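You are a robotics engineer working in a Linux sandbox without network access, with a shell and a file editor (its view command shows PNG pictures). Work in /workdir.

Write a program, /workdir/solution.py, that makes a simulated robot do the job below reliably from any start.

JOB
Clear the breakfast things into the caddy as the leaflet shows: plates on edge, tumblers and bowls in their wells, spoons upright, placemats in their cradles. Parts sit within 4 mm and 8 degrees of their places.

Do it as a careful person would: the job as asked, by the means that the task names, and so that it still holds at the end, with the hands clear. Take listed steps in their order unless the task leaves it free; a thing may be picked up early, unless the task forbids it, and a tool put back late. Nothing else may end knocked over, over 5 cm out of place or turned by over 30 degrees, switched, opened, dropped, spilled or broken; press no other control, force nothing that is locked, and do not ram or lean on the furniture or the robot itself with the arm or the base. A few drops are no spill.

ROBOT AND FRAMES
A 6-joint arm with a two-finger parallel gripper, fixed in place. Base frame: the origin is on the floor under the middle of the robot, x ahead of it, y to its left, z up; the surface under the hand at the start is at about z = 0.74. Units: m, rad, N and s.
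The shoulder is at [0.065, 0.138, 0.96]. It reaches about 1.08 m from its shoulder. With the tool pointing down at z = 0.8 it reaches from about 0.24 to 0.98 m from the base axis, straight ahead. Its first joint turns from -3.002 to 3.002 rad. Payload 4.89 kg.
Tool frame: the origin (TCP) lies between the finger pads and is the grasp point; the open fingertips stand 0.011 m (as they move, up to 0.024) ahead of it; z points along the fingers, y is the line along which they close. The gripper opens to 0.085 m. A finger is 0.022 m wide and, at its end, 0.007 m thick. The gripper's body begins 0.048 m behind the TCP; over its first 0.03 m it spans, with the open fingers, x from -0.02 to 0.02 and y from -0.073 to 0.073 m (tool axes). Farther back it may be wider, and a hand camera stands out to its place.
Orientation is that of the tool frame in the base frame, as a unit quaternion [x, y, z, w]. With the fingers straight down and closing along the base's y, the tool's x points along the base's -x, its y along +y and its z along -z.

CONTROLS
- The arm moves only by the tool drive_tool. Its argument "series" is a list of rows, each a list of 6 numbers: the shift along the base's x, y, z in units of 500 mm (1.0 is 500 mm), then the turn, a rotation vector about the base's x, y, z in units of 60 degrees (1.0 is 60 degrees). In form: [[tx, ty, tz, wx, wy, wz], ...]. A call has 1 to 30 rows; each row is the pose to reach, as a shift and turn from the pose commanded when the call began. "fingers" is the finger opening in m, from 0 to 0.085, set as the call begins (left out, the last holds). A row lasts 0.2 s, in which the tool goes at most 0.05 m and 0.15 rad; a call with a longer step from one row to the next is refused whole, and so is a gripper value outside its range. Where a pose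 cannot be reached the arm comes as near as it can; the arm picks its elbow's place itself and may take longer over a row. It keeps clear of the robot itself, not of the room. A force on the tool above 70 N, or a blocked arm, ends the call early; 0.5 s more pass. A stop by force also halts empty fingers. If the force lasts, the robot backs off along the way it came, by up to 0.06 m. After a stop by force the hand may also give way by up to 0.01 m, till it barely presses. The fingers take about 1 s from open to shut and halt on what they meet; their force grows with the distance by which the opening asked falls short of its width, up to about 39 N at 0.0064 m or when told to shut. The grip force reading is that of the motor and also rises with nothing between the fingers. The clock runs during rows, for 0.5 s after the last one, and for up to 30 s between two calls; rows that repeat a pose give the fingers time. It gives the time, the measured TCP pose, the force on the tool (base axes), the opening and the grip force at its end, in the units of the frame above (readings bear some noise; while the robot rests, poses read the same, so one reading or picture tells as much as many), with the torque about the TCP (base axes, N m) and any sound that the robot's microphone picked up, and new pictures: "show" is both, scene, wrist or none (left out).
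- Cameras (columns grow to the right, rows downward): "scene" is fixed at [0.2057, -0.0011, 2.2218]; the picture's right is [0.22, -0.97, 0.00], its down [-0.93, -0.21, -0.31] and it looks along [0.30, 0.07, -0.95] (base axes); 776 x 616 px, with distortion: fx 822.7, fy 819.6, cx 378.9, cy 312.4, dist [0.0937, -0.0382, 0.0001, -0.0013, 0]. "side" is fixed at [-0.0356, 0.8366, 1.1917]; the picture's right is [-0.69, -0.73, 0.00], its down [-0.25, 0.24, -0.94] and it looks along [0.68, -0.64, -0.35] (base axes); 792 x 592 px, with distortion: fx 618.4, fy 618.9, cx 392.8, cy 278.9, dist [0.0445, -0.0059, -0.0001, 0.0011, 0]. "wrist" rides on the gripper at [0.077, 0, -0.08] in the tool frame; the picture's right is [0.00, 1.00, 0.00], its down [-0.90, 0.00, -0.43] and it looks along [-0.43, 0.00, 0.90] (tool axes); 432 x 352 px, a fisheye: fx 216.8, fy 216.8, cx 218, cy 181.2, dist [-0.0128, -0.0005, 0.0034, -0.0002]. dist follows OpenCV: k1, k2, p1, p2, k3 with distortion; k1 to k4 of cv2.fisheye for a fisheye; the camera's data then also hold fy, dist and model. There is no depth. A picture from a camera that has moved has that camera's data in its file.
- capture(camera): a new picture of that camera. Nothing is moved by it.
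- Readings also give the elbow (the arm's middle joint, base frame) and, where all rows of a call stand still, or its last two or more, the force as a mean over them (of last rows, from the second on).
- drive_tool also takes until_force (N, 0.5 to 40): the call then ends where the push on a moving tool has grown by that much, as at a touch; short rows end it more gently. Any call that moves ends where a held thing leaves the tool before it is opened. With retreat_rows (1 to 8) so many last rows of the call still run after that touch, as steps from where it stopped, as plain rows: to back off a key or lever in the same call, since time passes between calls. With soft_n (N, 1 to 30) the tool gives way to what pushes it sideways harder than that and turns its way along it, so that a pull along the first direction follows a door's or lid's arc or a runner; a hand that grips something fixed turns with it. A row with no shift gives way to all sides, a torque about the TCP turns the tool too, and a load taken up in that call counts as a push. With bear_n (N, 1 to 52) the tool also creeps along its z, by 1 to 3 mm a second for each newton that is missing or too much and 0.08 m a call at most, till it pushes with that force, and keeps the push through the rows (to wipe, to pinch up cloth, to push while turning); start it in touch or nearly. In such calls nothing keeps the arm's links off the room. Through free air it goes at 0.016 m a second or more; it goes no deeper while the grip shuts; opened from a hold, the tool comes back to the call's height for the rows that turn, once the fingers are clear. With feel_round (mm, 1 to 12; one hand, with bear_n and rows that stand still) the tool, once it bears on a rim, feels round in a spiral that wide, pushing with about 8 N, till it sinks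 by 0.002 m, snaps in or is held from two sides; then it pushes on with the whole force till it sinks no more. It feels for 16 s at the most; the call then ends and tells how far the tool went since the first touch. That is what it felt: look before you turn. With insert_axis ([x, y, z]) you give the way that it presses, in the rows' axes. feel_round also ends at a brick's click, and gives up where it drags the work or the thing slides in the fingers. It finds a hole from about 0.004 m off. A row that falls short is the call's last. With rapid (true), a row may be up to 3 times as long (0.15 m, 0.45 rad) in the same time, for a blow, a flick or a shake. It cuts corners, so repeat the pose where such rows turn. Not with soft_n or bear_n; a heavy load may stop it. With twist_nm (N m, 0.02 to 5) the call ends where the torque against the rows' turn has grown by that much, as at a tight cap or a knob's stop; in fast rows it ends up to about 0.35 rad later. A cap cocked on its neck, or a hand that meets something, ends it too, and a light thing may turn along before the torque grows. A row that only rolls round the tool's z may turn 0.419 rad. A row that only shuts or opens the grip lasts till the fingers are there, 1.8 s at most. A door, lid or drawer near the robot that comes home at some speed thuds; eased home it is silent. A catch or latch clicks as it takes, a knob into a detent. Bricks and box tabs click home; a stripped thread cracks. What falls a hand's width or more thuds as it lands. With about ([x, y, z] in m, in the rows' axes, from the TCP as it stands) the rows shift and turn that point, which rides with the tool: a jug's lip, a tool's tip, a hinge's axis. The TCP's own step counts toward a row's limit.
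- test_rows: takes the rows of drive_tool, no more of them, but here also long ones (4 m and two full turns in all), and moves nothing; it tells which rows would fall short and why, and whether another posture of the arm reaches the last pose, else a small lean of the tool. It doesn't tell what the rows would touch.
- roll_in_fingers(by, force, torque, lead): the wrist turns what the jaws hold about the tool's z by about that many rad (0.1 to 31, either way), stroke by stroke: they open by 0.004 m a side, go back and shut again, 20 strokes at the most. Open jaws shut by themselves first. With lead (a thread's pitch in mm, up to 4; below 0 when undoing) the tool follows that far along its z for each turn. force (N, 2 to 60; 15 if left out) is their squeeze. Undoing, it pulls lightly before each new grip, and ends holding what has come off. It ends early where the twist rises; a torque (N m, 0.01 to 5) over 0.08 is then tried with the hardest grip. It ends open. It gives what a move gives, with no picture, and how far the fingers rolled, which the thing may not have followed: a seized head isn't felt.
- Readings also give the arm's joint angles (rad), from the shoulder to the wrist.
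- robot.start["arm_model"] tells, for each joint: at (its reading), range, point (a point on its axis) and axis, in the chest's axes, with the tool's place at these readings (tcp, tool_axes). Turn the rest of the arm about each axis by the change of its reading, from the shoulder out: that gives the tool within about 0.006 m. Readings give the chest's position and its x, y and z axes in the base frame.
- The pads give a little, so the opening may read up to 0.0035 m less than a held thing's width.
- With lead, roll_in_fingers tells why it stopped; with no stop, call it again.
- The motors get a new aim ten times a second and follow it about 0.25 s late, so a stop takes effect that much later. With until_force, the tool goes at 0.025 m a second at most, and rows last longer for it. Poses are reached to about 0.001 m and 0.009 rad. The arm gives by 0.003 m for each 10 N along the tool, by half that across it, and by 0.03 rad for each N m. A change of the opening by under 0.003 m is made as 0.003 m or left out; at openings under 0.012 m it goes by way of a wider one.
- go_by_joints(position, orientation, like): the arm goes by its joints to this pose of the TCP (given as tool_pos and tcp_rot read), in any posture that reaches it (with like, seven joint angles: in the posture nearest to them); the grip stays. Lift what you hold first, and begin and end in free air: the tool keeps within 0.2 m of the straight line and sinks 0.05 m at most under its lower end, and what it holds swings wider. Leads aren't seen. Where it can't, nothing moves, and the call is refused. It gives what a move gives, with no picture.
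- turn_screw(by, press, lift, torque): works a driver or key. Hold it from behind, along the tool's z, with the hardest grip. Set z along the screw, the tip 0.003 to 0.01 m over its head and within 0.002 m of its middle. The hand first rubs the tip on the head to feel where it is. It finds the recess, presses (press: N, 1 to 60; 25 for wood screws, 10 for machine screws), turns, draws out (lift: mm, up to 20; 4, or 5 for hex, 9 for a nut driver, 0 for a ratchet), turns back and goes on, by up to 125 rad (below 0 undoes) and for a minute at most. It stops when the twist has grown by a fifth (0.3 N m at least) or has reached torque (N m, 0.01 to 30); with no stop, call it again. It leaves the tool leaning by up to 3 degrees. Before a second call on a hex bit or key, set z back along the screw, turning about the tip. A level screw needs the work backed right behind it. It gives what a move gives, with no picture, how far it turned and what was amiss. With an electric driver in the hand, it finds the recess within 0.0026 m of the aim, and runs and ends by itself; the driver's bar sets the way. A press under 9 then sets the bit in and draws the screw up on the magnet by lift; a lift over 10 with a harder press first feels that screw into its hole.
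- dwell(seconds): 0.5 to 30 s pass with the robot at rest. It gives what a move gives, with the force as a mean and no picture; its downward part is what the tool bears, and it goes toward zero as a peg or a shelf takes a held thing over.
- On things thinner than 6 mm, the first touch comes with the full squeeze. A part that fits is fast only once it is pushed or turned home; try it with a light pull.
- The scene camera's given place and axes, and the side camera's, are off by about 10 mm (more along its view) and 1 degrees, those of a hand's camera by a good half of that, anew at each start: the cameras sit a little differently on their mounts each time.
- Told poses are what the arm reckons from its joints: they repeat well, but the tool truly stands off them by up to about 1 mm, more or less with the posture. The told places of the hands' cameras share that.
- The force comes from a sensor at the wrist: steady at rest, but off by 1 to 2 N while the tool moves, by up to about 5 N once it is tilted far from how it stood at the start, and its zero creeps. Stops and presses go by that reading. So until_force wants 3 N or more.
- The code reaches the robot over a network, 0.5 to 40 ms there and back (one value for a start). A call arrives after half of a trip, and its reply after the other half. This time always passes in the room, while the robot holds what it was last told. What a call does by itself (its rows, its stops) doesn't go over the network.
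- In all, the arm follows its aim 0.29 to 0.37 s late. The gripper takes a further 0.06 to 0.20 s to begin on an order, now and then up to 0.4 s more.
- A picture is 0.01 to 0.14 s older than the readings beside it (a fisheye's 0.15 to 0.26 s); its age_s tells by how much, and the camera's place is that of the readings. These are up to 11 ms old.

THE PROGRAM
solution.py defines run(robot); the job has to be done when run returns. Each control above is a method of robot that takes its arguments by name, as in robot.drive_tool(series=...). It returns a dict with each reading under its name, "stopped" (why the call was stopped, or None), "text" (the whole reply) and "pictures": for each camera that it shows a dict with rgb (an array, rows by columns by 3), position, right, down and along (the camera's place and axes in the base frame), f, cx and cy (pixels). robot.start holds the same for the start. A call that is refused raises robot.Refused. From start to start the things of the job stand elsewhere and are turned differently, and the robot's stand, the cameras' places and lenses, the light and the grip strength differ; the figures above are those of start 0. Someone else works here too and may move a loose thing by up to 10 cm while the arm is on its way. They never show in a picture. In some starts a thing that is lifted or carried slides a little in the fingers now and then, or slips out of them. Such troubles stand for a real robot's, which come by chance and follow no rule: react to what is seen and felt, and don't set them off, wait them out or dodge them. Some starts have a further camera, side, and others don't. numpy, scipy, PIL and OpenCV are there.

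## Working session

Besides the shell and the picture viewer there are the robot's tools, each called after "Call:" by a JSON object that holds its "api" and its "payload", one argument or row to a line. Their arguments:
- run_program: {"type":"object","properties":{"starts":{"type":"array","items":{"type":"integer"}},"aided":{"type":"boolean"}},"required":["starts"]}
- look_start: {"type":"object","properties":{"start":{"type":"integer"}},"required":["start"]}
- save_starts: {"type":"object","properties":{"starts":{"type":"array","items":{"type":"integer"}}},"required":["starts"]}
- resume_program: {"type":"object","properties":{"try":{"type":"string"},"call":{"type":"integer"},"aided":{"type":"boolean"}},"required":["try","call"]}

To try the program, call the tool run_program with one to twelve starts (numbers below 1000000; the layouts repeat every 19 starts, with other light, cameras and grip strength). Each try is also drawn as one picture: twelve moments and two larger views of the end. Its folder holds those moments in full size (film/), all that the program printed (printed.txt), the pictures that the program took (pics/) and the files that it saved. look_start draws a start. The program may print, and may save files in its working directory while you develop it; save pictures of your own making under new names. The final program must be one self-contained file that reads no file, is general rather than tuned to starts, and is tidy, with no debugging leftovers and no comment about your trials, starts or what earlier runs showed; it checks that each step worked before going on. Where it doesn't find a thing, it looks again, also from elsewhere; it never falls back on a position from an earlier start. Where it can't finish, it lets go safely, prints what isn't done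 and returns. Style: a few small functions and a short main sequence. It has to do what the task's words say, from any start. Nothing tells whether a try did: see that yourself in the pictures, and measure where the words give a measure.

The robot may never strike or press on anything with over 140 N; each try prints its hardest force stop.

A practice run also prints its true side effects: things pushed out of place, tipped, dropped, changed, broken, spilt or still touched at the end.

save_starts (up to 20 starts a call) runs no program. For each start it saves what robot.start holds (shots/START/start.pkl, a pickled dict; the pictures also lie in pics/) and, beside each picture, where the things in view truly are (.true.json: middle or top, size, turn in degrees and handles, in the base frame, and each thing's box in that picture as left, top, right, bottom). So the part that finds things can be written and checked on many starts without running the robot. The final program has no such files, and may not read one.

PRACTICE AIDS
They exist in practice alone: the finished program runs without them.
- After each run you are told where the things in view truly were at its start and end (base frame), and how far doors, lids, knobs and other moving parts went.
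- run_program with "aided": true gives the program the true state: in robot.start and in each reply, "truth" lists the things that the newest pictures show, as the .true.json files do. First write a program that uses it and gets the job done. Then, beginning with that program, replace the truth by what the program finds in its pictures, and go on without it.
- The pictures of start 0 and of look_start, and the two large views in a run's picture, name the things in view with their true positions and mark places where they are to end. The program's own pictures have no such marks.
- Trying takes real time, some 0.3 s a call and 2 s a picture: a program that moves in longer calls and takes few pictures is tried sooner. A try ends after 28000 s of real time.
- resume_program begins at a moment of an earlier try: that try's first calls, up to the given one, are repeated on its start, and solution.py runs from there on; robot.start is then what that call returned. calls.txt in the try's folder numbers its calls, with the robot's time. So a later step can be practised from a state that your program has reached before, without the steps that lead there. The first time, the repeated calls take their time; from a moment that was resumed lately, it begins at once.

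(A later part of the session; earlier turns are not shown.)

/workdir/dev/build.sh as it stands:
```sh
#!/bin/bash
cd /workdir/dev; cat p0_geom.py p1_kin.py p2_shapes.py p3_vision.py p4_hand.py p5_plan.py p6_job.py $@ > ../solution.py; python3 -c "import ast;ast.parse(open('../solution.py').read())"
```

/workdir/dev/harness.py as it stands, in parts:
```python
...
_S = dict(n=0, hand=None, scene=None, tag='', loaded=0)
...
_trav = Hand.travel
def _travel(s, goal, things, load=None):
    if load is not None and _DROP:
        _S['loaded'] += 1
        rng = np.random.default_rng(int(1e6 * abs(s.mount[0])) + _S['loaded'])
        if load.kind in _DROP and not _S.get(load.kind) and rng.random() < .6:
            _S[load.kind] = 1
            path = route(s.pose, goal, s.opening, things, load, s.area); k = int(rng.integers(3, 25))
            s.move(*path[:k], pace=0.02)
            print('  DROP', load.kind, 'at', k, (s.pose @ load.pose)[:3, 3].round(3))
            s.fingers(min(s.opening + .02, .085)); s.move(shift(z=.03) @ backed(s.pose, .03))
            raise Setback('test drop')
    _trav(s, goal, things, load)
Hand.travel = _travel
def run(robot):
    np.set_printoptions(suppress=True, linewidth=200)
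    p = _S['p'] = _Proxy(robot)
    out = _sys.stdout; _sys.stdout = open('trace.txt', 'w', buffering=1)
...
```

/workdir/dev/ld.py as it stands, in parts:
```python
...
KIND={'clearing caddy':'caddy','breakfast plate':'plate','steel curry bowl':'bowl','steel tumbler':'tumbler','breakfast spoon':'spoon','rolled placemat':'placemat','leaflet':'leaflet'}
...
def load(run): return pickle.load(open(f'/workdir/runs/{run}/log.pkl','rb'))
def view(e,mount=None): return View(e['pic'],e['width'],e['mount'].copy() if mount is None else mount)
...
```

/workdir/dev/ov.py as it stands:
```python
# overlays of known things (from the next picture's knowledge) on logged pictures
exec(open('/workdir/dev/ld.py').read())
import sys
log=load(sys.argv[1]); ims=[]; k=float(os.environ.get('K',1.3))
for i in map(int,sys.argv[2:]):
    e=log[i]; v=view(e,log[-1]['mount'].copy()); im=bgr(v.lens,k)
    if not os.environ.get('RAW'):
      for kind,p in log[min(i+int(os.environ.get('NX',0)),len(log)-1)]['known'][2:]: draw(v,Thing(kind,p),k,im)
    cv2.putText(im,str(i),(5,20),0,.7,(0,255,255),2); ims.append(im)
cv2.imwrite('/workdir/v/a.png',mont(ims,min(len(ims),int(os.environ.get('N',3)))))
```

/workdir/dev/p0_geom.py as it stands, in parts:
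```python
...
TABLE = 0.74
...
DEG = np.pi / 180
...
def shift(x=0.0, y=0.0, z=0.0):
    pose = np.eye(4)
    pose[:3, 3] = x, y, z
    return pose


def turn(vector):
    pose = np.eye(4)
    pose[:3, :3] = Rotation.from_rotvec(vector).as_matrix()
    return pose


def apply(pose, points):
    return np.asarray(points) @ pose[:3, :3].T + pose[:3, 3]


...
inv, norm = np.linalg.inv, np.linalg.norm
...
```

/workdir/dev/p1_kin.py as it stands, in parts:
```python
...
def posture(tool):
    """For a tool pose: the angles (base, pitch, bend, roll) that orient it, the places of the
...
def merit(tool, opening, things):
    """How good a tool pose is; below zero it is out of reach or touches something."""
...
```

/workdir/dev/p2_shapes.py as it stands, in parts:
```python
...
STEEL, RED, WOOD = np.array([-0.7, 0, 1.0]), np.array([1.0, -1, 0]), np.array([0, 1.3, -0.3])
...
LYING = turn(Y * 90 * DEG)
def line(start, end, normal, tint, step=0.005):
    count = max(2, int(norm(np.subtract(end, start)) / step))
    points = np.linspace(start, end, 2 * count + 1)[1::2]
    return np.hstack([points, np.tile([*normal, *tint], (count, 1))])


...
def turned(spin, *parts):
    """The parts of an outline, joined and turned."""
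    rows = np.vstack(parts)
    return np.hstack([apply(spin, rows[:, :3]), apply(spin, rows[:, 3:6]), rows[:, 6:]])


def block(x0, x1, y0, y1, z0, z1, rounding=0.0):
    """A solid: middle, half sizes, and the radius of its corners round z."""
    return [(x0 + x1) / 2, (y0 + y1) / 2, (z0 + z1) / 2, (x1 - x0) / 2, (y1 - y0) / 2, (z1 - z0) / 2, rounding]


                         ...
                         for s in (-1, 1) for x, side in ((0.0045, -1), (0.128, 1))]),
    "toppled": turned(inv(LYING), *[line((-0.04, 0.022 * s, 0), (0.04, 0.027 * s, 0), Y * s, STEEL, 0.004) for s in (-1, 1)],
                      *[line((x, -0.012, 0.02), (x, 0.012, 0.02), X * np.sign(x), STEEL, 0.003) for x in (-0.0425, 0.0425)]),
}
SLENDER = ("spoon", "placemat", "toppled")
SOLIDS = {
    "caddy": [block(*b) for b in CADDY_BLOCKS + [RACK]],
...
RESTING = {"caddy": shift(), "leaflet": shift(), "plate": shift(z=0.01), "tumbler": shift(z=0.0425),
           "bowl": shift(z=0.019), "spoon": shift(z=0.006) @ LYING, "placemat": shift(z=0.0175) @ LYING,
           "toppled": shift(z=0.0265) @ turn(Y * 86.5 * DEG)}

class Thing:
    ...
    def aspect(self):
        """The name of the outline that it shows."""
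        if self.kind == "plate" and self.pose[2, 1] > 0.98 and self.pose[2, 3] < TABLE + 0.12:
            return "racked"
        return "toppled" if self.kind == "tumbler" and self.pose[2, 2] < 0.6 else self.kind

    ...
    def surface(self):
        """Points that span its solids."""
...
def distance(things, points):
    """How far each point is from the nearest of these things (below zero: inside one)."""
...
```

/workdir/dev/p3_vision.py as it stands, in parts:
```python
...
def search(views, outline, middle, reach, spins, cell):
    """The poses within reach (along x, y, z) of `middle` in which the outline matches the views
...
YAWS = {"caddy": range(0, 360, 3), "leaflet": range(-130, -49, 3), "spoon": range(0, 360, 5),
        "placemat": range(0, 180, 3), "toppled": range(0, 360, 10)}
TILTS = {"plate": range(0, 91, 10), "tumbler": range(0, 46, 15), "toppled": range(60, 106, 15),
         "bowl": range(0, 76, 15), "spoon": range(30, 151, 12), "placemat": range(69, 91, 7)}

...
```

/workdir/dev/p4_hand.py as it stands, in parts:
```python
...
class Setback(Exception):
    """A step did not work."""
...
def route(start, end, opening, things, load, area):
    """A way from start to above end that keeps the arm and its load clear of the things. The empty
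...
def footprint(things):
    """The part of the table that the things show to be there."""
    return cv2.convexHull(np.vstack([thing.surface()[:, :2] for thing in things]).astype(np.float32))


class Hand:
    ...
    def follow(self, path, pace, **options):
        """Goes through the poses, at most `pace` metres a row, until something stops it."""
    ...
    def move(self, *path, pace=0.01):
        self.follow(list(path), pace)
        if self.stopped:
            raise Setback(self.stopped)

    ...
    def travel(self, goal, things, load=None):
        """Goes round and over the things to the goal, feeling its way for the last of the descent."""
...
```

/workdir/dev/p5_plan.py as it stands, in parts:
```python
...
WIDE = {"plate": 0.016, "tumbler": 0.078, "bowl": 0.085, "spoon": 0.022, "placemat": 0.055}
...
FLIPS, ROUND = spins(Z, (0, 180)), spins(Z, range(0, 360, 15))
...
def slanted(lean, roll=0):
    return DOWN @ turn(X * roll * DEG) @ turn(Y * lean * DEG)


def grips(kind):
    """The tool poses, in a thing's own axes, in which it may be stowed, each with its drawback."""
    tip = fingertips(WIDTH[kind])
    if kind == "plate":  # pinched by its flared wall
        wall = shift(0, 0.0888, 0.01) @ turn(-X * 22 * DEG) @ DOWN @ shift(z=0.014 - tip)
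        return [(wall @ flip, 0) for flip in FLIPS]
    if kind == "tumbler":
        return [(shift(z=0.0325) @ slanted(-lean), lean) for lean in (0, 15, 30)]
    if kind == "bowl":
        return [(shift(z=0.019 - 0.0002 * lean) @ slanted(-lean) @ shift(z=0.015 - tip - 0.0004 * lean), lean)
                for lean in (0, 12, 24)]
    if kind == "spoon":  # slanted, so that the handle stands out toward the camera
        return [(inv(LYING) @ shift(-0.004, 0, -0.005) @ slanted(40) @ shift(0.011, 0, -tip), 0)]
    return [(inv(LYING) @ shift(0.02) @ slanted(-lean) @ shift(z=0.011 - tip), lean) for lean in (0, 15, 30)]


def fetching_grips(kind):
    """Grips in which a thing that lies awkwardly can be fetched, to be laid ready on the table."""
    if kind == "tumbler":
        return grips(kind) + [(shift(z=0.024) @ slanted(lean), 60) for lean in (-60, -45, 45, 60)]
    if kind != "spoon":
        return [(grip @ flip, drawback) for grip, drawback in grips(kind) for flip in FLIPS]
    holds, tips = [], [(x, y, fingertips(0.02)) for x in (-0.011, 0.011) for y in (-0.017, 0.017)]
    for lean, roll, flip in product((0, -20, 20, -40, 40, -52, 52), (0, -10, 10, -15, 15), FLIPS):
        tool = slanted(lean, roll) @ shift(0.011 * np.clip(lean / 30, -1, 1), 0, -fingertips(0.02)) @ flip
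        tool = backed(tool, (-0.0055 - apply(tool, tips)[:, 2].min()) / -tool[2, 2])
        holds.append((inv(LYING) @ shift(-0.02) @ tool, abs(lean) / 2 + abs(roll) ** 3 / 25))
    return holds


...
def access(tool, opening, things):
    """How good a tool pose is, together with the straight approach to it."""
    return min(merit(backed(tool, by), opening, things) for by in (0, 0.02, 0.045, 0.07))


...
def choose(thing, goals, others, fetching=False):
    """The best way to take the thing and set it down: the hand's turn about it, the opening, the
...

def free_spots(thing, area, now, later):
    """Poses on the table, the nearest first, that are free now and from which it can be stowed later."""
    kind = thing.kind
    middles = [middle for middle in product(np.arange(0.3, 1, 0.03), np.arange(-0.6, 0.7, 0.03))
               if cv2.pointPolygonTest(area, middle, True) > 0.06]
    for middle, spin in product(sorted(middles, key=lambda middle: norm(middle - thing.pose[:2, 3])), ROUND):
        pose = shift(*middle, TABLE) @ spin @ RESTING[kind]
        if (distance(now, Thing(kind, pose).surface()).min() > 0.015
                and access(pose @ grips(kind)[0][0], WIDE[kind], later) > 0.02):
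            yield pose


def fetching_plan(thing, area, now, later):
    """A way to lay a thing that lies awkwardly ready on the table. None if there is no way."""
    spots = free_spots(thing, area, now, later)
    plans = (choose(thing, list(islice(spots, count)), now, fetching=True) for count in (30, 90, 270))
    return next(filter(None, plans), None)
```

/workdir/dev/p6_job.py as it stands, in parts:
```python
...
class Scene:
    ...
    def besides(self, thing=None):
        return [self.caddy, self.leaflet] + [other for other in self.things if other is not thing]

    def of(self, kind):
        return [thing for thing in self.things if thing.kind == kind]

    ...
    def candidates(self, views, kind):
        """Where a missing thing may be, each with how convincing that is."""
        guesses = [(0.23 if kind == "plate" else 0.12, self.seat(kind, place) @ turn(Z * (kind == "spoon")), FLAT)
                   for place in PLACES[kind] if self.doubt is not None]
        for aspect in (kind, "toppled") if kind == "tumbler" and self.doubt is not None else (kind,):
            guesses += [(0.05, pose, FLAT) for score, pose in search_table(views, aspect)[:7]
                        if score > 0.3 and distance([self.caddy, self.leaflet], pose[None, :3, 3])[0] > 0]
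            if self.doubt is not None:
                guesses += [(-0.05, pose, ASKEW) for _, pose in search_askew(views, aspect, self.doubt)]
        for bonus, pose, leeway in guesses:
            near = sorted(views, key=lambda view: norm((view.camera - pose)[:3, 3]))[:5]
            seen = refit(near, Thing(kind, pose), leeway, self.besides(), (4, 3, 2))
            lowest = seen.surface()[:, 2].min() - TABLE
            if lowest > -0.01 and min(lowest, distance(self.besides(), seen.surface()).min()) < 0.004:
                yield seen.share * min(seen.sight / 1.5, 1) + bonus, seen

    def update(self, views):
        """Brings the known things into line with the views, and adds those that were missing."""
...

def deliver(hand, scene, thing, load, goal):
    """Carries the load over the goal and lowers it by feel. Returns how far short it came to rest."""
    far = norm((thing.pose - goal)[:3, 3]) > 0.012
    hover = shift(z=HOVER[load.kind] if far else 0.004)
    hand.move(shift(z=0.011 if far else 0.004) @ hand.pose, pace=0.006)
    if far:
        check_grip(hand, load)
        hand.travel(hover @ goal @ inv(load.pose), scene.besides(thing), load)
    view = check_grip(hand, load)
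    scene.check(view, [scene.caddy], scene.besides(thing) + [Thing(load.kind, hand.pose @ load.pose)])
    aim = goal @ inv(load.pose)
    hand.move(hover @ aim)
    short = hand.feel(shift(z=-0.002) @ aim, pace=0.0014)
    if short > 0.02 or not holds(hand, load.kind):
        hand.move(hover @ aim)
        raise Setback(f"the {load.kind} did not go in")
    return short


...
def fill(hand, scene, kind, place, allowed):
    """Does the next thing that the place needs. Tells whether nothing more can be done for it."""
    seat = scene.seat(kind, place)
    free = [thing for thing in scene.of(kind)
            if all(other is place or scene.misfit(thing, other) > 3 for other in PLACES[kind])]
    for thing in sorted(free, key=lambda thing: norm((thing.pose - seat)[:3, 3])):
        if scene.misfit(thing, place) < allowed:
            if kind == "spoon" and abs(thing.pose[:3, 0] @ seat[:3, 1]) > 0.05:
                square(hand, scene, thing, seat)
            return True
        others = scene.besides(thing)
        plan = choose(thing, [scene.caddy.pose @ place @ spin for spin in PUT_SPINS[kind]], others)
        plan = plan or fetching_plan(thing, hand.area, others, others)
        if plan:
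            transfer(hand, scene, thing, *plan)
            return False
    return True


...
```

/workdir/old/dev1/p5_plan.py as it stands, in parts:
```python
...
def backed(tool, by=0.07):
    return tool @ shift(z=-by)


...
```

```bash
cd /workdir/dev; for r in 20 21 24 26; do echo "#### $r"; grep -h "^==\|DROP\|^Look\|^Not\|cand \|70 N\|force" ../runs/013_start$r/trace.txt | cut -c1-150 | sed -n '7,200p' | grep -A3 "DROP\|^Not\|landed\|force" | head -48; done
```

```text
#### 20
  DROP plate at 6 [0.601 0.282 0.813]
Looking again: test drop
  cand plate 0.82(0.87 s4.0 [0.606 0.285 0.755] t4) 0.65(0.60 s4.0 [0.606 0.286 0.75 ] t0) 0.37(0.14 s2.2 [0.716 0.115 0.842] t86) 0.33(0.10 s2.1 [0.7
  cand bowl 1.00(0.95 s4.0 [0.739 0.281 0.759] t0) 0.90(0.95 s4.0 [0.74  0.282 0.758] t2) 0.43(0.38 s1.9 [0.889 0.066 0.759] t0) 0.29(0.24 s1.7 [ 0.42
--
    [call 101] stopped in row 7: the force on the tool changed by as much as was aske F=[1.7, 1.2, 1.9] w=0.002
== tumbler from [ 0.749 -0.355  0.782] to [ 0.735 -0.029  0.794] opening 0.078  t=254 cpu=32
  DROP tumbler at 21 [ 0.682 -0.085  0.828]
Looking again: test drop
  cand tumbler 0.94(0.99 s4.0 [ 0.682 -0.085  0.817] t0) 0.48(0.53 s2.9 [ 0.71  -0.01   0.769] t92) 0.37(0.32 s2.4 [ 0.745 -0.242  0.766] t86) 0.34(0.
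== tumbler from [ 0.682 -0.085  0.817] to [ 0.736 -0.029  0.794] opening 0.078  t=314 cpu=39
    [call 142] stopped in row 29: the force on the tool changed by as much as was ask F=[0.5, -0.2, 0.4] w=0.0572
== tumbler from [0.573 0.568 0.783] to [ 0.736 -0.107  0.794] opening 0.078  t=348 cpu=41
== bowl from [ 0.735 -0.235  0.759] to [ 0.658 -0.029  0.771] opening 0.085  t=390 cpu=43
  DROP bowl at 21 [ 0.648 -0.072  0.804]
Looking again: test drop
  cand bowl 0.94(0.99 s4.0 [ 0.648 -0.072  0.794] t0) 0.78(0.81 s1.4 [0.74  0.282 0.759] t0) 0.40(0.35 s1.7 [0.428 0.379 0.759] t0) 0.29(0.34 s1.5 [0.
== bowl from [ 0.648 -0.072  0.794] to [ 0.658 -0.029  0.771] opening 0.085  t=444 cpu=48
    [call 200] stopped in row 28: the force on the tool changed by as much as was ask F=[0.9, -0.2, 2.0] w=0.0736
== bowl from [0.739 0.281 0.759] to [ 0.658 -0.108  0.771] opening 0.085  t=477 cpu=50
    [call 219] stopped in row 28: the force on the tool changed by as much as was ask F=[1.0, 0.2, 1.1] w=0.072
== spoon from [0.945 0.208 0.746] to [0.87  0.27  0.746] opening 0.022  t=518 cpu=55
== spoon from [0.869 0.271 0.746] to [0.647 0.153 0.824] opening 0.022  t=561 cpu=56
== spoon from [ 0.815 -0.295  0.746] to [0.648 0.073 0.824] opening 0.022  t=630 cpu=58
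  DROP spoon at 9 [ 0.579 -0.255  0.756]
Looking again: test drop
  cand spoon 0.96(0.91 s4.0 [ 0.574 -0.258  0.746] t89) 0.86(0.91 s4.0 [ 0.574 -0.258  0.745] t89) 0.81(0.76 s3.8 [ 0.551 -0.201  0.746] t89) 0.72(0.7
== spoon from [ 0.574 -0.258  0.746] to [0.648 0.073 0.824] opening 0.022  t=686 cpu=66
--
  DROP placemat at 18 [0.507 0.163 0.809]
Looking again: test drop
  cand placemat 0.36(0.31 s2.6 [0.63  0.19  0.757] t89) 0.32(0.27 s3.8 [0.525 0.009 0.757] t90) 0.31(0.26 s3.8 [0.525 0.062 0.757] t89) 0.28(0.33 s2.6
  cand placemat 0.82(0.77 s3.6 [ 0.742 -0.453  0.758] t89) 0.82(0.77 s3.6 [ 0.742 -0.453  0.758] t89) 0.51(0.46 s3.5 [ 0.873 -0.47   0.758] t89) 0.34(
--
    [call 390] stopped in row 3: the force on the tool changed by as much as was aske F=[0.7, -0.3, -0.3] w=0.0348
  cand placemat 0.58(0.46 s4.0 [0.588 0.028 0.769] t90) 0.39(0.44 s3.4 [0.588 0.03  0.773] t85) 0.37(0.42 s3.4 [0.588 0.032 0.773] t85) 0.32(0.37 s3.4
  cand placemat 0.60(0.48 s4.6 [0.587 0.025 0.769] t90) 0.43(0.48 s4.0 [0.588 0.03  0.774] t85) 0.40(0.45 s4.0 [0.588 0.032 0.775] t85) 0.37(0.42 s3.4
  cand placemat 0.58(0.46 s5.0 [0.588 0.029 0.769] t90) 0.39(0.44 s3.7 [0.648 0.06  0.784] t92) 0.38(0.43 s4.4 [0.588 0.03  0.774] t85) 0.33(0.38 s4.3
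--
Not done: a placemat is not in its place
#### 21
  DROP plate at 3 [0.585 0.312 0.78 ]
Looking again: test drop
  cand plate 0.91(0.86 s4.0 [0.584 0.312 0.75 ] t0) 0.80(0.85 s4.0 [0.584 0.312 0.748] t0) 0.39(0.17 s1.4 [0.708 0.117 0.842] t86) 0.37(0.14 s1.7 [0.7
== plate from [0.584 0.312 0.75 ] to [0.738 0.122 0.842] opening 0.016  t=113 cpu=26
--
    [call 100] stopped in row 7: the force on the tool changed by as much as was aske F=[-1.4, -0.6, 3.4] w=0.0021
== tumbler from [ 0.742 -0.356  0.782] to [ 0.729 -0.021  0.794] opening 0.078  t=235 cpu=30
  DROP tumbler at 21 [ 0.786 -0.074  0.828]
Looking again: test drop
  cand tumbler 0.81(0.76 s4.0 [ 0.868 -0.039  0.766] t86) 0.74(0.79 s4.0 [ 0.869 -0.039  0.767] t80) 0.55(0.50 s2.0 [0.876 0.291 0.783] t0) 0.47(0.62 
== tumbler from [0.875 0.294 0.782] to [ 0.729 -0.019  0.794] opening 0.078  t=293 cpu=44
--
  DROP bowl at 6 [ 0.688 -0.201  0.789]
Looking again: test drop
  cand bowl 0.97(0.92 s1.6 [0.911 0.112 0.759] t0) 0.94(0.89 s4.0 [ 0.688 -0.202  0.759] t0) 0.84(0.89 s4.0 [ 0.688 -0.202  0.757] t1) 0.39(0.74 s0.7 
== bowl from [ 0.688 -0.202  0.759] to [ 0.651 -0.021  0.771] opening 0.085  t=398 cpu=56
    [call 183] stopped in row 29: the force on the tool changed by as much as was ask F=[-0.3, 0.7, 0.2] w=0.0728
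== bowl from [0.912 0.113 0.759] to [ 0.653 -0.1    0.771] opening 0.085  t=432 cpu=58
    [call 200] stopped in row 28: the force on the tool passed its limit at 70 N (the F=[-0.2, 0.2, -0.5] w=0.0717
== spoon from [0.752 0.342 0.746] to [0.639 0.161 0.824] opening 0.022  t=468 cpu=59
== spoon from [ 0.82  -0.201  0.746] to [ 0.81  -0.21   0.746] opening 0.022  t=535 cpu=66
== spoon from [ 0.811 -0.208  0.746] to [0.64  0.081 0.824] opening 0.022  t=575 cpu=67
--
  DROP placemat at 12 [0.536 0.336 0.769]
Looking again: test drop
  cand placemat 0.82(0.77 s4.0 [0.535 0.335 0.757] t90) 0.78(0.66 s1.7 [0.579 0.033 0.769] t89) 0.72(0.77 s4.0 [0.536 0.335 0.758] t89) 0.51(0.46 s3.9
== placemat from [0.535 0.335 0.757] to [0.528 0.034 0.769] opening 0.055  t=737 cpu=84
    [call 335] stopped in row 3: the force on the tool changed by as much as was aske F=[-0.7, 0.6, 0.6] w=0.0343
Not done: a tumbler is not in its place
#### 24
  DROP plate at 19 [0.658 0.26  0.918]
Looking again: test drop
  cand plate 0.90(0.95 s3.9 [0.685 0.253 0.837] t0) 0.31(0.08 s3.2 [0.715 0.202 0.842] t86) 0.30(0.07 s3.0 [0.684 0.202 0.842] t86) 0.28(1.00 s0.3 [ 0
== plate from [0.685 0.253 0.837] to [0.714 0.205 0.842] opening 0.016  t=120 cpu=26
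--
    [call 73] stopped in row 18: the force on the tool changed by as much as was ask F=[1.1, -0.2, 1.2] w=0.0173
Looking again: the fingers landed on something
  cand plate 0.90(0.85 s4.0 [ 0.552 -0.197  0.75 ] t0) 0.79(0.84 s4.0 [ 0.552 -0.198  0.748] t0) 0.30(0.31 s0.3 [0.721 0.205 0.842] t86) 0.27(0.15 s0.
== plate from [ 0.552 -0.197  0.75 ] to [0.683 0.205 0.842] opening 0.016  t=210 cpu=32
== plate from [0.685 0.202 0.842] to [0.683 0.205 0.842] opening 0.016  t=270 cpu=34
--
  DROP tumbler at 16 [ 0.687 -0.049  0.826]
Looking again: test drop
  cand tumbler 0.76(0.81 s4.0 [ 0.688 -0.051  0.817] t0) 0.40(0.35 s1.8 [0.578 0.379 0.766] t86) 0.38(0.33 s1.9 [0.578 0.372 0.767] t86) 0.33(0.35 s1.
== tumbler from [ 0.688 -0.051  0.817] to [0.702 0.063 0.794] opening 0.078  t=346 cpu=42
--
  DROP bowl at 5 [ 0.658 -0.116  0.793]
Looking again: test drop
  cand bowl 0.40(0.46 s1.1 [0.398 0.386 0.759] t0) 0.32(0.50 s0.8 [0.399 0.294 0.759] t0) 0.26(0.31 s3.4 [ 0.707 -0.02   0.802] t29) 0.25(0.13 s3.9 [ 
  cand bowl 0.85(0.80 s2.7 [0.852 0.258 0.759] t0) 0.37(0.42 s4.6 [ 0.703 -0.013  0.803] t30) 0.34(0.29 s5.0 [ 0.649 -0.168  0.759] t0) 0.24(0.29 s4.1
--
    [call 242] stopped in row 29: the force on the tool changed by as much as was ask F=[0.2, -0.5, 1.2] w=0.0724
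== spoon from [0.788 0.44  0.746] to [0.616 0.245 0.824] opening 0.022  t=574 cpu=61
  DROP spoon at 9 [0.659 0.437 0.757]
Looking again: test drop
  cand bowl 0.41(0.51 s1.1 [0.301 0.779 0.759] t0) 0.36(1.00 s0.4 [0.625 0.066 0.771] t0) 0.25(0.20 s3.6 [0.55  0.244 0.759] t0) 0.25(0.20 s1.6 [0.679
  cand spoon 0.93(0.88 s4.0 [0.668 0.439 0.746] t89) 0.83(0.88 s4.0 [0.668 0.44  0.745] t90) 0.79(0.74 s4.0 [0.674 0.379 0.746] t89) 0.69(0.74 s4.0 [0
--
    [call 368] stopped in row 3: the force on the tool changed by as much as was aske F=[0.8, -0.1, 1.1] w=0.0348
== placemat from [0.546 0.598 0.757] to [0.503 0.121 0.769] opening 0.055  t=874 cpu=86
    [call 386] stopped in row 2: the force on the tool changed by as much as was aske F=[0.0, -0.1, 1.3] w=0.0348
  cand bowl 1.12(1.00 s4.0 [0.624 0.062 0.771] t0) 1.01(0.96 s2.9 [ 0.458 -0.099  0.759] t0) 0.95(1.00 s4.0 [0.624 0.062 0.77 ] t1) 0.39(0.44 s3.5 [ 0
== bowl from [ 0.458 -0.099  0.759] to [ 0.623 -0.016  0.771] opening 0.085  t=936 cpu=92
    [call 414] stopped in row 29: the force on the tool changed by as much as was ask F=[0.1, -0.8, 1.5] w=0.0737
#### 26
  DROP plate at 13 [0.606 0.367 0.856]
Looking again: test drop
  cand plate 0.81(0.86 s4.0 [0.616 0.409 0.794] t35) 0.34(0.11 s2.8 [0.656 0.26  0.842] t87) 0.32(0.09 s2.8 [0.686 0.26  0.842] t87) 0.27(0.22 s3.1 [0
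== plate from [0.616 0.409 0.794] to [0.685 0.257 0.842] opening 0.016  t=115 cpu=27
--
  DROP tumbler at 23 [0.7   0.109 0.827]
Looking again: test drop
  cand tumbler 0.84(0.79 s2.0 [ 0.687 -0.181  0.783] t0) 0.76(0.71 s4.0 [0.787 0.104 0.767] t86) 0.68(0.73 s4.0 [0.789 0.105 0.766] t80) 0.36(0.41 s1.
== tumbler from [ 0.686 -0.18   0.783] to [0.665 0.116 0.794] opening 0.078  t=291 cpu=42
--
    [call 156] stopped in row 29: the force on the tool changed by as much as was ask F=[0.4, -0.5, 0.3] w=0.073
== bowl from [0.679 0.516 0.759] to [0.582 0.042 0.771] opening 0.085  t=369 cpu=49
  DROP bowl at 6 [0.593 0.432 0.769]
Looking again: test drop
  cand bowl 1.12(1.00 s1.6 [0.587 0.122 0.771] t0) 0.79(0.74 s4.0 [0.592 0.428 0.759] t0) 0.70(0.75 s4.0 [0.593 0.429 0.757] t2) 0.39(0.49 s1.1 [0.278
== bowl from [0.592 0.428 0.759] to [0.582 0.041 0.771] opening 0.085  t=422 cpu=54
    [call 199] stopped in row 27: the force on the tool changed by as much as was ask F=[-0.3, 0.3, 0.2] w=0.0733
== spoon from [0.753 0.395 0.746] to [0.72  0.45  0.746] opening 0.022  t=462 cpu=59
    [call 217] stopped in row 11: the force on the tool changed by as much as was ask F=[0.0, 0.4, -0.2] w=0.0122
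== spoon from [0.72  0.449 0.746] to [0.59  0.302 0.824] opening 0.022  t=504 cpu=61
  DROP spoon at 11 [0.586 0.459 0.757]
Looking again: test drop
  cand spoon 0.92(0.87 s4.0 [0.589 0.458 0.746] t89) 0.82(0.87 s4.0 [0.589 0.458 0.744] t90) 0.82(0.77 s3.7 [0.577 0.398 0.746] t89) 0.73(0.78 s3.7 [0
== spoon from [0.589 0.458 0.746] to [0.59  0.303 0.824] opening 0.022  t=557 cpu=69
    [call 262] stopped in row 11: the force on the tool changed by as much as was ask F=[3.2, -2.2, 2.6] w=0.0122
== spoon from [ 0.76  -0.066  0.746] to [0.585 0.223 0.824] opening 0.022  t=630 cpu=70
== placemat from [0.565 0.618 0.757] to [0.521 0.182 0.769] opening 0.055  t=701 cpu=72
  DROP placemat at 17 [0.45  0.336 0.808]
Looking again: test drop
  cand placemat 0.32(0.51 s0.8 [0.589 0.158 0.758] t89) 0.29(0.17 s3.5 [0.464 0.175 0.769] t90) 0.29(0.24 s3.5 [0.458 0.168 0.757] t89) 0.28(0.23 s2.7
  cand placemat 0.76(0.71 s3.5 [ 0.645 -0.334  0.758] t90) 0.75(0.70 s3.5 [ 0.645 -0.333  0.758] t89) 0.75(0.70 s3.5 [ 0.645 -0.334  0.758] t90) 0.48(
--
    [call 369] stopped in row 3: the force on the tool changed by as much as was aske F=[1.1, -1.3, 2.1] w=0.035
  cand placemat 0.55(0.43 s4.0 [0.521 0.181 0.769] t90) 0.38(0.43 s4.0 [0.521 0.18  0.769] t89) 0.38(0.43 s4.0 [0.521 0.179 0.769] t90) 0.33(0.21 s3.9
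  cand placemat 0.56(0.44 s5.0 [0.521 0.179 0.769] t90) 0.41(0.46 s5.0 [0.521 0.18  0.769] t89) 0.40(0.45 s5.0 [0.521 0.179 0.769] t89) 0.35(0.30 s1.9
  cand placemat 0.56(0.44 s5.0 [0.521 0.181 0.769] t90) 0.41(0.46 s5.0 [0.521 0.18  0.769] t89) 0.40(0.45 s5.0 [0.521 0.179 0.769] t90) 0.36(0.31 s2.3
--
Not done: a tumbler is not in its place
Not done: a placemat is not in its place
```

```bash
cd /workdir/dev; sed -n 196,203p ../runs/013_start21/calls.txt | cut -c1-300; grep -B7 -A4 "passed its limit" ../runs/013_start21/trace.txt | cut -c1-170; cat > t11.py <<'E'
exec(open('/workdir/dev/ld.py').read())
import sys
for run in ('013_start21','013_start26'):
    log=load(run)
    e=next(e for e in log if any(k=='tumbler' and p[2,2]<.5 for k,p in e['known']))
    kn=[Thing(*k) for k in e['known']]; t=next(k for k in kn if k.aspect=='toppled'); oth=[k for k in kn if k is not t]
    print(run,t.pose[:3,3],t.pose[:3,2],'leaf',kn[1].pose[:3,3],'caddy',kn[0].pose[:3,3])
    for lean in (-120,-105,-90,-75,-60,-45,45,60,75,90,105,120):
      for z in (0.024,):
        g=shift(z=z)@slanted(lean)
        r=[(access(t.pose@sp@g,0.07,oth),posture(t.pose@sp@g)[2],i) for i,sp in enumerate(ROUND)]
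        print(lean,z,np.array(max(r))*(1000,1000,1),end='; ')
    print()
    spots=list(islice(free_spots(t,footprint(kn),oth,oth),400)); print(len(spots))
    for lean in (-90,-75,-60,-45,45,60,75,90):
        g=shift(z=0.024)@slanted(lean); print(lean,sum(merit(s@g,.068,oth)>0 for s in spots),end='; ')
    print()
E
OMP_NUM_THREADS=1 python3 t11.py
```

```text
196 450.1 s capture
197 457.2 s drive_tool
198 457.2 s capture
199 458.4 s drive_tool
200 464.4 s drive_tool
201 466.3 s drive_tool
202 468.3 s drive_tool
203 468.4 s capture
== bowl from [0.912 0.113 0.759] to [ 0.653 -0.1    0.771] opening 0.085  t=432 cpu=58
    [pic 47 call 191 grasp]
  fit grasp bowl n1 share 1.00 sight 1.00 moved [ 0.4  0.8 -0. ] 1.7deg err [ 1.3 -1.   0. ]
    [pic 48 call 196 check_grip]
  fit check_grip bowl n1 share 1.00 sight 0.62 moved [ 0.  -0.2 -0.6] 0.4deg err [ 0.8 -0.8  0.6]
    [pic 49 call 198 check_grip]
  fit check_grip bowl n1 share 0.98 sight 0.62 moved [-0.1  0.2  0.7] 0.0deg err [ 0.6 -0.6  0.5]
    [call 200] stopped in row 28: the force on the tool passed its limit at 70 N (the F=[-0.2, 0.2, -0.5] w=0.0717
  feel short 4.0 deliver
    [pic 50 call 203 transfer]
  fit transfer bowl n1 share 0.99 sight 1.00 moved [-0.6 -0.4 -0. ] 2.0deg err [ 0.9 -1.   0.2]
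  misfit 0.15 [ 0.4 -0.6 -0. ]
013_start21 [ 0.87 -0.04  0.77] [0.99 0.14 0.06] leaf [ 1.01 -0.21  0.74] caddy [0.63 0.04 0.74]
-120 0.024 [ -5.37 200.16   0.  ]; -105 0.024 [ 11.77 125.29   2.  ]; -90 0.024 [ 14.2  105.47  23.  ]; -75 0.024 [ 8.73 40.61 23.  ]; -60 0.024 [-1060.96   -24.82    22.  ]; -45 0.024 [-1143.65   -94.25    22.  ]; 45 0.024 [-1143.65   -94.25    10.  ]; 60 0.024 [-1060.96   -32.58    10.  ]; 75 0.024 [-22.29  17.73   8.  ]; 90 0.024 [-19.99  28.29  11.  ]; 105 0.024 [10.42 51.57 12.  ]; 120 0.024 [ 8.5  47.39 12.  ]; 
400
-90 0; -75 0; -60 54; -45 175; 45 171; 60 126; 75 46; 90 2; 
013_start26 [0.79 0.1  0.77] [ 1.   -0.06  0.06] leaf [ 0.93 -0.08  0.74] caddy [0.58 0.18 0.74]
-120 0.024 [ -6.57 272.52   0.  ]; -105 0.024 [ 27.25 240.21   1.  ]; -90 0.024 [ 27.25 171.24   0.  ]; -75 0.024 [ 23.39 105.12   0.  ]; -60 0.024 [-15.87  43.82   1.  ]; -45 0.024 [-1073.48   -23.71     1.  ]; 45 0.024 [-1073.48   -23.71    13.  ]; 60 0.024 [-37.13  43.84  14.  ]; 75 0.024 [-25.72  47.45   9.  ]; 90 0.024 [-8.27  6.28 10.  ]; 105 0.024 [-53.91   7.86  17.  ]; 120 0.024 [-17.74  59.52  16.  ]; 
400
-90 0; -75 0; -60 69; -45 177; 45 174; 60 111; 75 19; 90 2; 
```

```bash
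cd /workdir/dev; grep -A12 "DROP bowl" ../runs/013_start24/trace.txt | cut -c1-120
```

```text
  DROP bowl at 5 [ 0.658 -0.116  0.793]
Looking again: test drop
    [pic 48 call 195 tour]
    [pic 49 call 197 tour]
    [pic 50 call 199 tour]
    [pic 51 call 201 tour]
  fit update caddy n2 share 0.87 sight 0.98 moved [ 0.5 -0.2  0. ] 0.2deg err [-0.8 -0.5  0. ]
  fit update spoon n3 share 0.89 sight 3.00 moved [-0.6  0.  -0. ] 0.3deg err [0.9 0.1 0. ]
  fit update placemat n2 share 0.83 sight 1.85 moved [ 0.3  0.5 -0. ] 0.1deg err [ 0.7 -0.4 -0.5]
  fit update plate n2 share 1.00 sight 0.25 moved [ 0.2 -0.3 -0. ] 0.0deg err [-1.8  1.6 -0.8]
  fit update plate n2 share 1.00 sight 0.27 moved [ 0.2 -0.8 -0. ] 0.1deg err [-1.7 -0.4 -0.8]
  fit update tumbler n4 share 0.92 sight 4.00 moved [ 0.8  0.3 -0. ] 2.8deg err [-0.7  0.4 -0.3]
  fit update tumbler n4 share 0.92 sight 3.92 moved [ 0.7  0.4 -0. ] 1.3deg err [-0.2  0.5 -0.3]
```

```bash
cd /workdir/dev; python3 - <<'E'
import pickle
l=pickle.load(open('/workdir/runs/013_start24/log.pkl','rb'))
for i in range(46,70): print(i,l[i]['by'],[(t['centre'],t.get('tilt')) for t in l[i]['truth'] if 'bowl' in t['name']])
E
RAW=1 K=1.05 N=3 python3 ov.py 013_start24 48 50 52 53 54 58
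```

```text
46 grasp [([0.852, 0.259, 0.759], 0), ([0.692, -0.142, 0.759], 0)]
47 check_grip [([0.852, 0.259, 0.759], 0), ([0.692, -0.143, 0.769], 0)]
48 tour [([0.852, 0.259, 0.759], 0), ([0.65, -0.159, 0.77], 73)]
49 tour [([0.852, 0.259, 0.759], 0), ([0.65, -0.159, 0.77], 73)]
50 tour [([0.852, 0.259, 0.759], 0), ([0.65, -0.159, 0.77], 73)]
51 tour [([0.852, 0.259, 0.759], 0), ([0.65, -0.159, 0.77], 73)]
52 tour [([0.852, 0.259, 0.759], 0), ([0.65, -0.159, 0.77], 73)]
53 tour [([0.852, 0.259, 0.759], 0), ([0.65, -0.159, 0.77], 73)]
54 tour [([0.852, 0.259, 0.759], 0), ([0.65, -0.159, 0.77], 73)]
55 tour [([0.852, 0.259, 0.759], 0), ([0.65, -0.159, 0.77], 73)]
56 tour [([0.852, 0.259, 0.759], 0), ([0.65, -0.159, 0.77], 73)]
57 tour [([0.852, 0.259, 0.759], 0), ([0.65, -0.159, 0.77], 73)]
58 tour [([0.852, 0.259, 0.759], 0), ([0.65, -0.159, 0.77], 73)]
59 tour [([0.852, 0.259, 0.759], 0), ([0.65, -0.159, 0.77], 73)]
60 tour [([0.852, 0.259, 0.759], 0), ([0.65, -0.159, 0.77], 73)]
61 tour [([0.852, 0.259, 0.759], 0), ([0.65, -0.159, 0.77], 73)]
62 tour [([0.852, 0.259, 0.759], 0), ([0.65, -0.159, 0.77], 73)]
63 tour [([0.852, 0.259, 0.759], 0), ([0.65, -0.159, 0.77], 73)]
64 grasp [([0.852, 0.259, 0.759], 0), ([0.65, -0.159, 0.77], 73)]
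65 check_grip [([0.852, 0.259, 0.769], 0), ([0.65, -0.159, 0.77], 73)]
66 check_grip [([0.625, 0.063, 0.808], 1), ([0.65, -0.159, 0.77], 73)]
67 transfer [([0.624, 0.062, 0.771], 0), ([0.65, -0.159, 0.77], 73)]
68 grasp [([0.624, 0.062, 0.771], 0), ([0.65, -0.159, 0.77], 73)]
69 check_grip [([0.624, 0.062, 0.771], 0), ([0.65, -0.159, 0.77], 73)]
```

View /workdir/v/a.png

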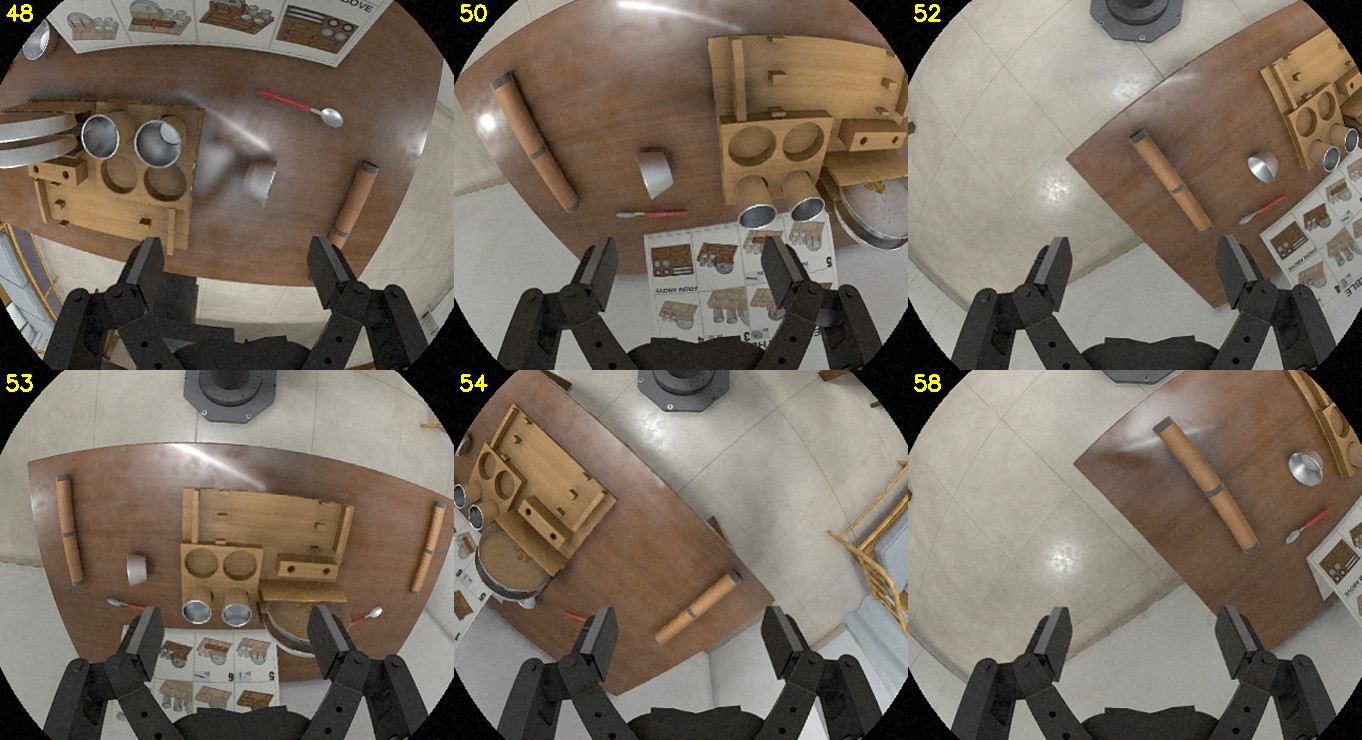

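```bash
cd /workdir/dev; cat > t12.py <<'E'
exec(open('/workdir/dev/ld.py').read())
import sys
for d in sorted(glob.glob('/workdir/runs/0*')):
    if not os.path.exists(d+'/trace.txt') or not os.path.exists(d+'/log.pkl') or (len(sys.argv)>1 and not os.path.basename(d).startswith(sys.argv[1])): continue
    L=open(d+'/trace.txt').read().split('\n'); log=None; cur=''
    for i,l in enumerate(L):
        if l.startswith('=='): cur=l; i0=i
        if l.startswith('Looking') and ('left the tool' in l or 'slipped' in l):
            log=log or load(os.path.basename(d))
            p=next((int(re.search(r'pic (\d+)',x).group(1)) for x in L[i:] if '[pic' in x),None)
            kind=cur.split()[1]; o=np.array(re.search(r'from \[(.*?)\]',cur).group(1).split(),float)
            tr=[t for t in (log[p]['truth'] or []) if KIND[t['name']]==kind]
            t=min(tr,key=lambda t:norm(t['centre']-o)) if tr else None
            print(os.path.basename(d),kind,l[15:34],'pics before',sum('check_grip]' in x for x in L[i0:i]),(np.round((t['centre']-o)*1000),t.get('tilt')) if t else '')
E
python3 t12.py
```

```text
011_start28 plate the plate has slipp pics before 0 (array([-4., -2.,  0.]), 0)
011_start28 spoon stopped in row 23:  pics before 1 (array([-201.,   37.,    0.]), 163)
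011_start30 spoon stopped in row 24:  pics before 1 (array([-156.,  136.,    5.]), 8)
011_start4 plate stopped in row 26:  pics before 1 (array([ 259., -175.,   66.]), 21)
011_start4 placemat stopped in row 22:  pics before 1 (array([-126., -310.,    0.]), 15)
011_start4 placemat stopped in row 3: t pics before 6 (array([-53., 499.,  12.]), 15)
012_start22 spoon stopped in row 3: t pics before 0 (array([-2.,  1.,  0.]), 18)
012_start25 bowl stopped in row 6: t pics before 1 (array([-23.,   6.,   0.]), 0)
012_start51 spoon stopped in row 5: t pics before 1 (array([-30., -22.,   0.]), 18)
```

```bash
cd /workdir/dev; python3 - <<'E'
def sub(f,*pairs):
    s=open(f).read()
    for a,b in pairs:
        assert a in s,(f,a)
        s=s.replace(a,b)
    open(f,'w').write(s)
s=open('p2_shapes.py').read()
a=s.index('    "toppled": turned('); b=s.index('SOLIDS = {')
s=s[:a]+'''    "toppled tumbler": toppled(0.0425, 0.0218, 0.0272),
    "toppled bowl": toppled(0.019, 0.0255, 0.036),
}
SLENDER = ("spoon", "placemat", "toppled tumbler", "toppled bowl")
'''+s[b:]
open('p2_shapes.py','w').write(s)
sub('p2_shapes.py',
('def block(','''def toppled(half, foot, mouth):
    """The outline of a cup on its side, from half its height and its two radii."""
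    sides = [line((-half, foot * s, 0), (half, mouth * s, 0), Y * s, STEEL, half / 10) for s in (-1, 1)]
    ends = [line((half * s, -r / 2, 0.9 * r), (half * s, r / 2, 0.9 * r), X * s, STEEL, 0.003) for s, r in ((-1, foot), (1, mouth))]
    return turned(inv(LYING), *sides, *ends)


def block('''),
('''           "toppled": shift(z=0.0265) @ turn(Y * 86.5 * DEG)}''','''           "toppled tumbler": shift(z=0.0265) @ turn(Y * 86.5 * DEG), "toppled bowl": shift(z=0.03) @ turn(Y * 73 * DEG)}'''),
('''        return "toppled" if self.kind == "tumbler" and self.pose[2, 2] < 0.6 else self.kind''','''        return f"toppled {self.kind}" if self.kind in CUPS and self.pose[2, 2] < 0.6 else self.kind'''),
('SLENDER = (','CUPS = ("tumbler", "bowl")\nSLENDER = ('))
sub('p3_vision.py',
('"toppled": range(0, 360, 10)}','"toppled tumbler": range(0, 360, 10), "toppled bowl": range(0, 360, 10)}'),
('''"toppled": range(60, 106, 15),
         "bowl": range(0, 76, 15), "spoon": range(30, 151, 12), "placemat": range(69, 91, 7)}''','''"bowl": range(0, 46, 15), "spoon": range(30, 151, 12),
         "placemat": range(69, 91, 7), "toppled tumbler": range(60, 106, 15), "toppled bowl": range(60, 91, 15)}'''))
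sub('p5_plan.py',
('0.015 - tip - 0.0004 * lean','0.013 - tip - 0.0004 * lean'),
('''    if kind == "tumbler":
        return grips(kind) + [(shift(z=0.024) @ slanted(lean), 60) for lean in (-60, -45, 45, 60)]
''','''    if kind in CUPS:
        return grips(kind) + [(sideways(kind, lean * s), lean) for lean in range(45, 121, 15) for s in (-1, 1)]
'''),
('def fetching_grips(kind):','''def sideways(kind, lean):
    """A grip just below a cup's rim, for a cup that has toppled."""
    return shift(z=0.024 if kind == "tumbler" else 0.016) @ slanted(lean)


def fetching_grips(kind):'''),
('''def free_spots(thing, area, now, later):
    """Poses on the table, the nearest first, that are free now and from which it can be stowed later."""
    kind = thing.kind
''','''def free_spots(thing, aspect, area, now, later):
    """Poses on the table, the nearest first, that are free now and from which it is easily taken later."""
    kind = thing.kind
    grip = grips(kind)[0][0] if aspect == kind else sideways(kind, -45)
'''),
('''spin @ RESTING[kind]
        if (distance(now, Thing(kind, pose).surface()).min() > 0.015
                and access(pose @ grips(kind)[0][0], WIDE[kind], later) > 0.02):
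''','''spin @ RESTING[aspect]
        if distance(now, Thing(kind, pose).surface()).min() > 0.015 and access(pose @ grip, WIDE[kind], later) > 0.02:
'''),
('''    """A way to lay a thing that lies awkwardly ready on the table. None if there is no way."""
    spots = free_spots(thing, area, now, later)
    plans = (choose(thing, list(islice(spots, count)), now, fetching=True) for count in (30, 90, 270))
    return next(filter(None, plans), None)
''','''    """A way to lay a thing that lies awkwardly ready on the table. A toppled cup that can't be
    stood up at once is laid down where it can be. None if there is no way."""
    for aspect in [thing.kind] + [thing.aspect] * thing.aspect.startswith("toppled"):
        spots = free_spots(thing, aspect, area, now, later)
        for count in (30, 90, 270):
            if plan := choose(thing, list(islice(spots, count)), now, fetching=True):
                return plan
    return None
'''))
sub('p6_job.py',
('''(kind, "toppled") if kind == "tumbler" and self.doubt''','''(kind, f"toppled {kind}") if kind in CUPS and self.doubt'''),
('''def deliver(hand''','''def lining_up(scene, thing, goal):
    """Stops on the way to the goal. A placemat that falls askew on the caddy rolls far, so it is
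    turned into line beside the caddy and brought in lengthwise."""
    x = apply(inv(scene.caddy.pose), thing.pose[:3, 3])[0]
    stop = Thing(thing.kind, goal.copy())
    stop.pose[:3, 3] = apply(scene.caddy.pose, (0.34 * np.sign(x), -0.08, 0.029))
    wanted = thing.kind == "placemat" and abs(x) > 0.2 and not Thing(thing.kind, goal).resting
    return [stop.pose] if wanted and distance(scene.besides(), stop.surface()).min() > 0.015 else []


def deliver(hand'''),
('''        hand.travel(hover @ goal @ inv(load.pose), scene.besides(thing), load)
''','''        for stop in lining_up(scene, thing, goal) + [hover @ goal]:
            hand.travel(stop @ inv(load.pose), scene.besides(), load)
'''),
('''    for thing in sorted(free, key=lambda thing: norm((thing.pose - seat)[:3, 3])):
''','''    onward = scene.caddy.pose[:3, 0] * (-1 if kind == "placemat" else 1)  # so that their ways don't cross
    for thing in sorted(free, key=lambda thing: (min(norm((thing.pose - seat)[:3, 3]), 0.2), thing.pose[:3, 3] @ onward)):
'''))
s=open('harness.py').read()
a=s.index('def _travel'); b=s.index('Hand.travel = _travel')
s=s[:a]+'''def _travel(s, goal, things, load=None):
    if load is not None and _DROP:
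        _S['loaded'] += 1
        rng = np.random.default_rng(int(1e6 * abs(s.mount[0])) + _S['loaded'])
        if load.kind in _DROP and _S.get(load.kind, 0) < _TIMES and rng.random() < .7:
            path = route(s.pose, goal, s.opening, things, load, s.area)
            ks = [k for k in range(2, 24) if apply(path[k], load.surface())[:, 2].min() > TABLE + _ABOVE]
            if len(ks) > 3:
                _S[load.kind] = _S.get(load.kind, 0) + 1
                k = int(rng.choice(ks))
                s.move(*path[:k], pace=0.02)
                print('  DROP', load.kind, 'at', k, apply(inv(_S['scene'].caddy.pose), (s.pose @ load.pose)[:3, 3]).round(3))
                s.follow([path[k]], 0.005, fingers=min(s.opening + .02, .085)); s.move(backed(s.pose, .03))
                raise Setback('test drop')
    _trav(s, goal, things, load)
'''+s[b:]
open('harness.py','w').write(s)
E
cat > t13.py <<'E'
exec(open('/workdir/dev/ld.py').read())
import sys
# replay of one stock-taking: run, first pic, count, doubt xy
log=load(sys.argv[1]); i0,n=int(sys.argv[2]),int(sys.argv[3]); e=log[i0]; kn=[Thing(*k) for k in e['known']]
sc=Scene(kn[0],kn[1]); sc.things=kn[2:]; sc.doubt=np.array([*map(float,sys.argv[4:6]),.76]); kind=sys.argv[6]
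views=[view(x) for x in log[i0:i0+n]]; T0=time.time(); np.set_printoptions(precision=3)
for q,t in sorted(sc.candidates(views,kind),key=lambda g:-g[0])[:5]: print('%.2f s%.1f'%(q,t.sight),t.aspect,t.pose[:3,3],t.pose[:3,2])
print(time.time()-T0,[(t['centre'],t.get('tilt'),t['yaw']) for t in log[i0]['truth'] if KIND[t['name']]==kind])
sc.update(views)
for t in sc.of(kind):
    if not t.aspect.startswith('top'): continue
    T0=time.time(); p=fetching_plan(t,footprint(sc.besides()),sc.besides(t),sc.besides(t))
    print(p and (np.degrees(np.arccos(-(t.pose@p[0]@p[2])[2,2])),np.degrees(np.arccos(-(p[3]@p[2])[2,2])),p[3][:3,3]),time.time()-T0)
E
export OMP_NUM_THREADS=1; python3 t13.py 013_start24 48 4 .658 -.116 bowl; for r in 21 26; do grep -A2 "DROP tumb" ../runs/013_start$r/trace.txt; done
```

```text
0.40 s1.1 bowl [0.398 0.386 0.759] [ 0. -0.  1.]
0.34 s3.4 toppled bowl [ 0.702 -0.018  0.828] [-0.299  0.788  0.539]
0.32 s0.8 bowl [0.399 0.294 0.759] [-0.  0.  1.]
0.24 s3.9 bowl [ 0.622 -0.019  0.771] [ 0. -0.  1.]
0.24 s4.0 bowl [ 0.654 -0.172  0.759] [0. 0. 1.]
4.076066493988037 [([0.852, 0.259, 0.759], 0, 87.0), ([0.65, -0.159, 0.77], 73, -53.0)]
  DROP tumbler at 21 [ 0.786 -0.074  0.828]
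Looking again: test drop
    [pic 29 call 122 tour]
  DROP tumbler at 23 [0.7   0.109 0.827]
Looking again: test drop
    [pic 29 call 120 tour]
```

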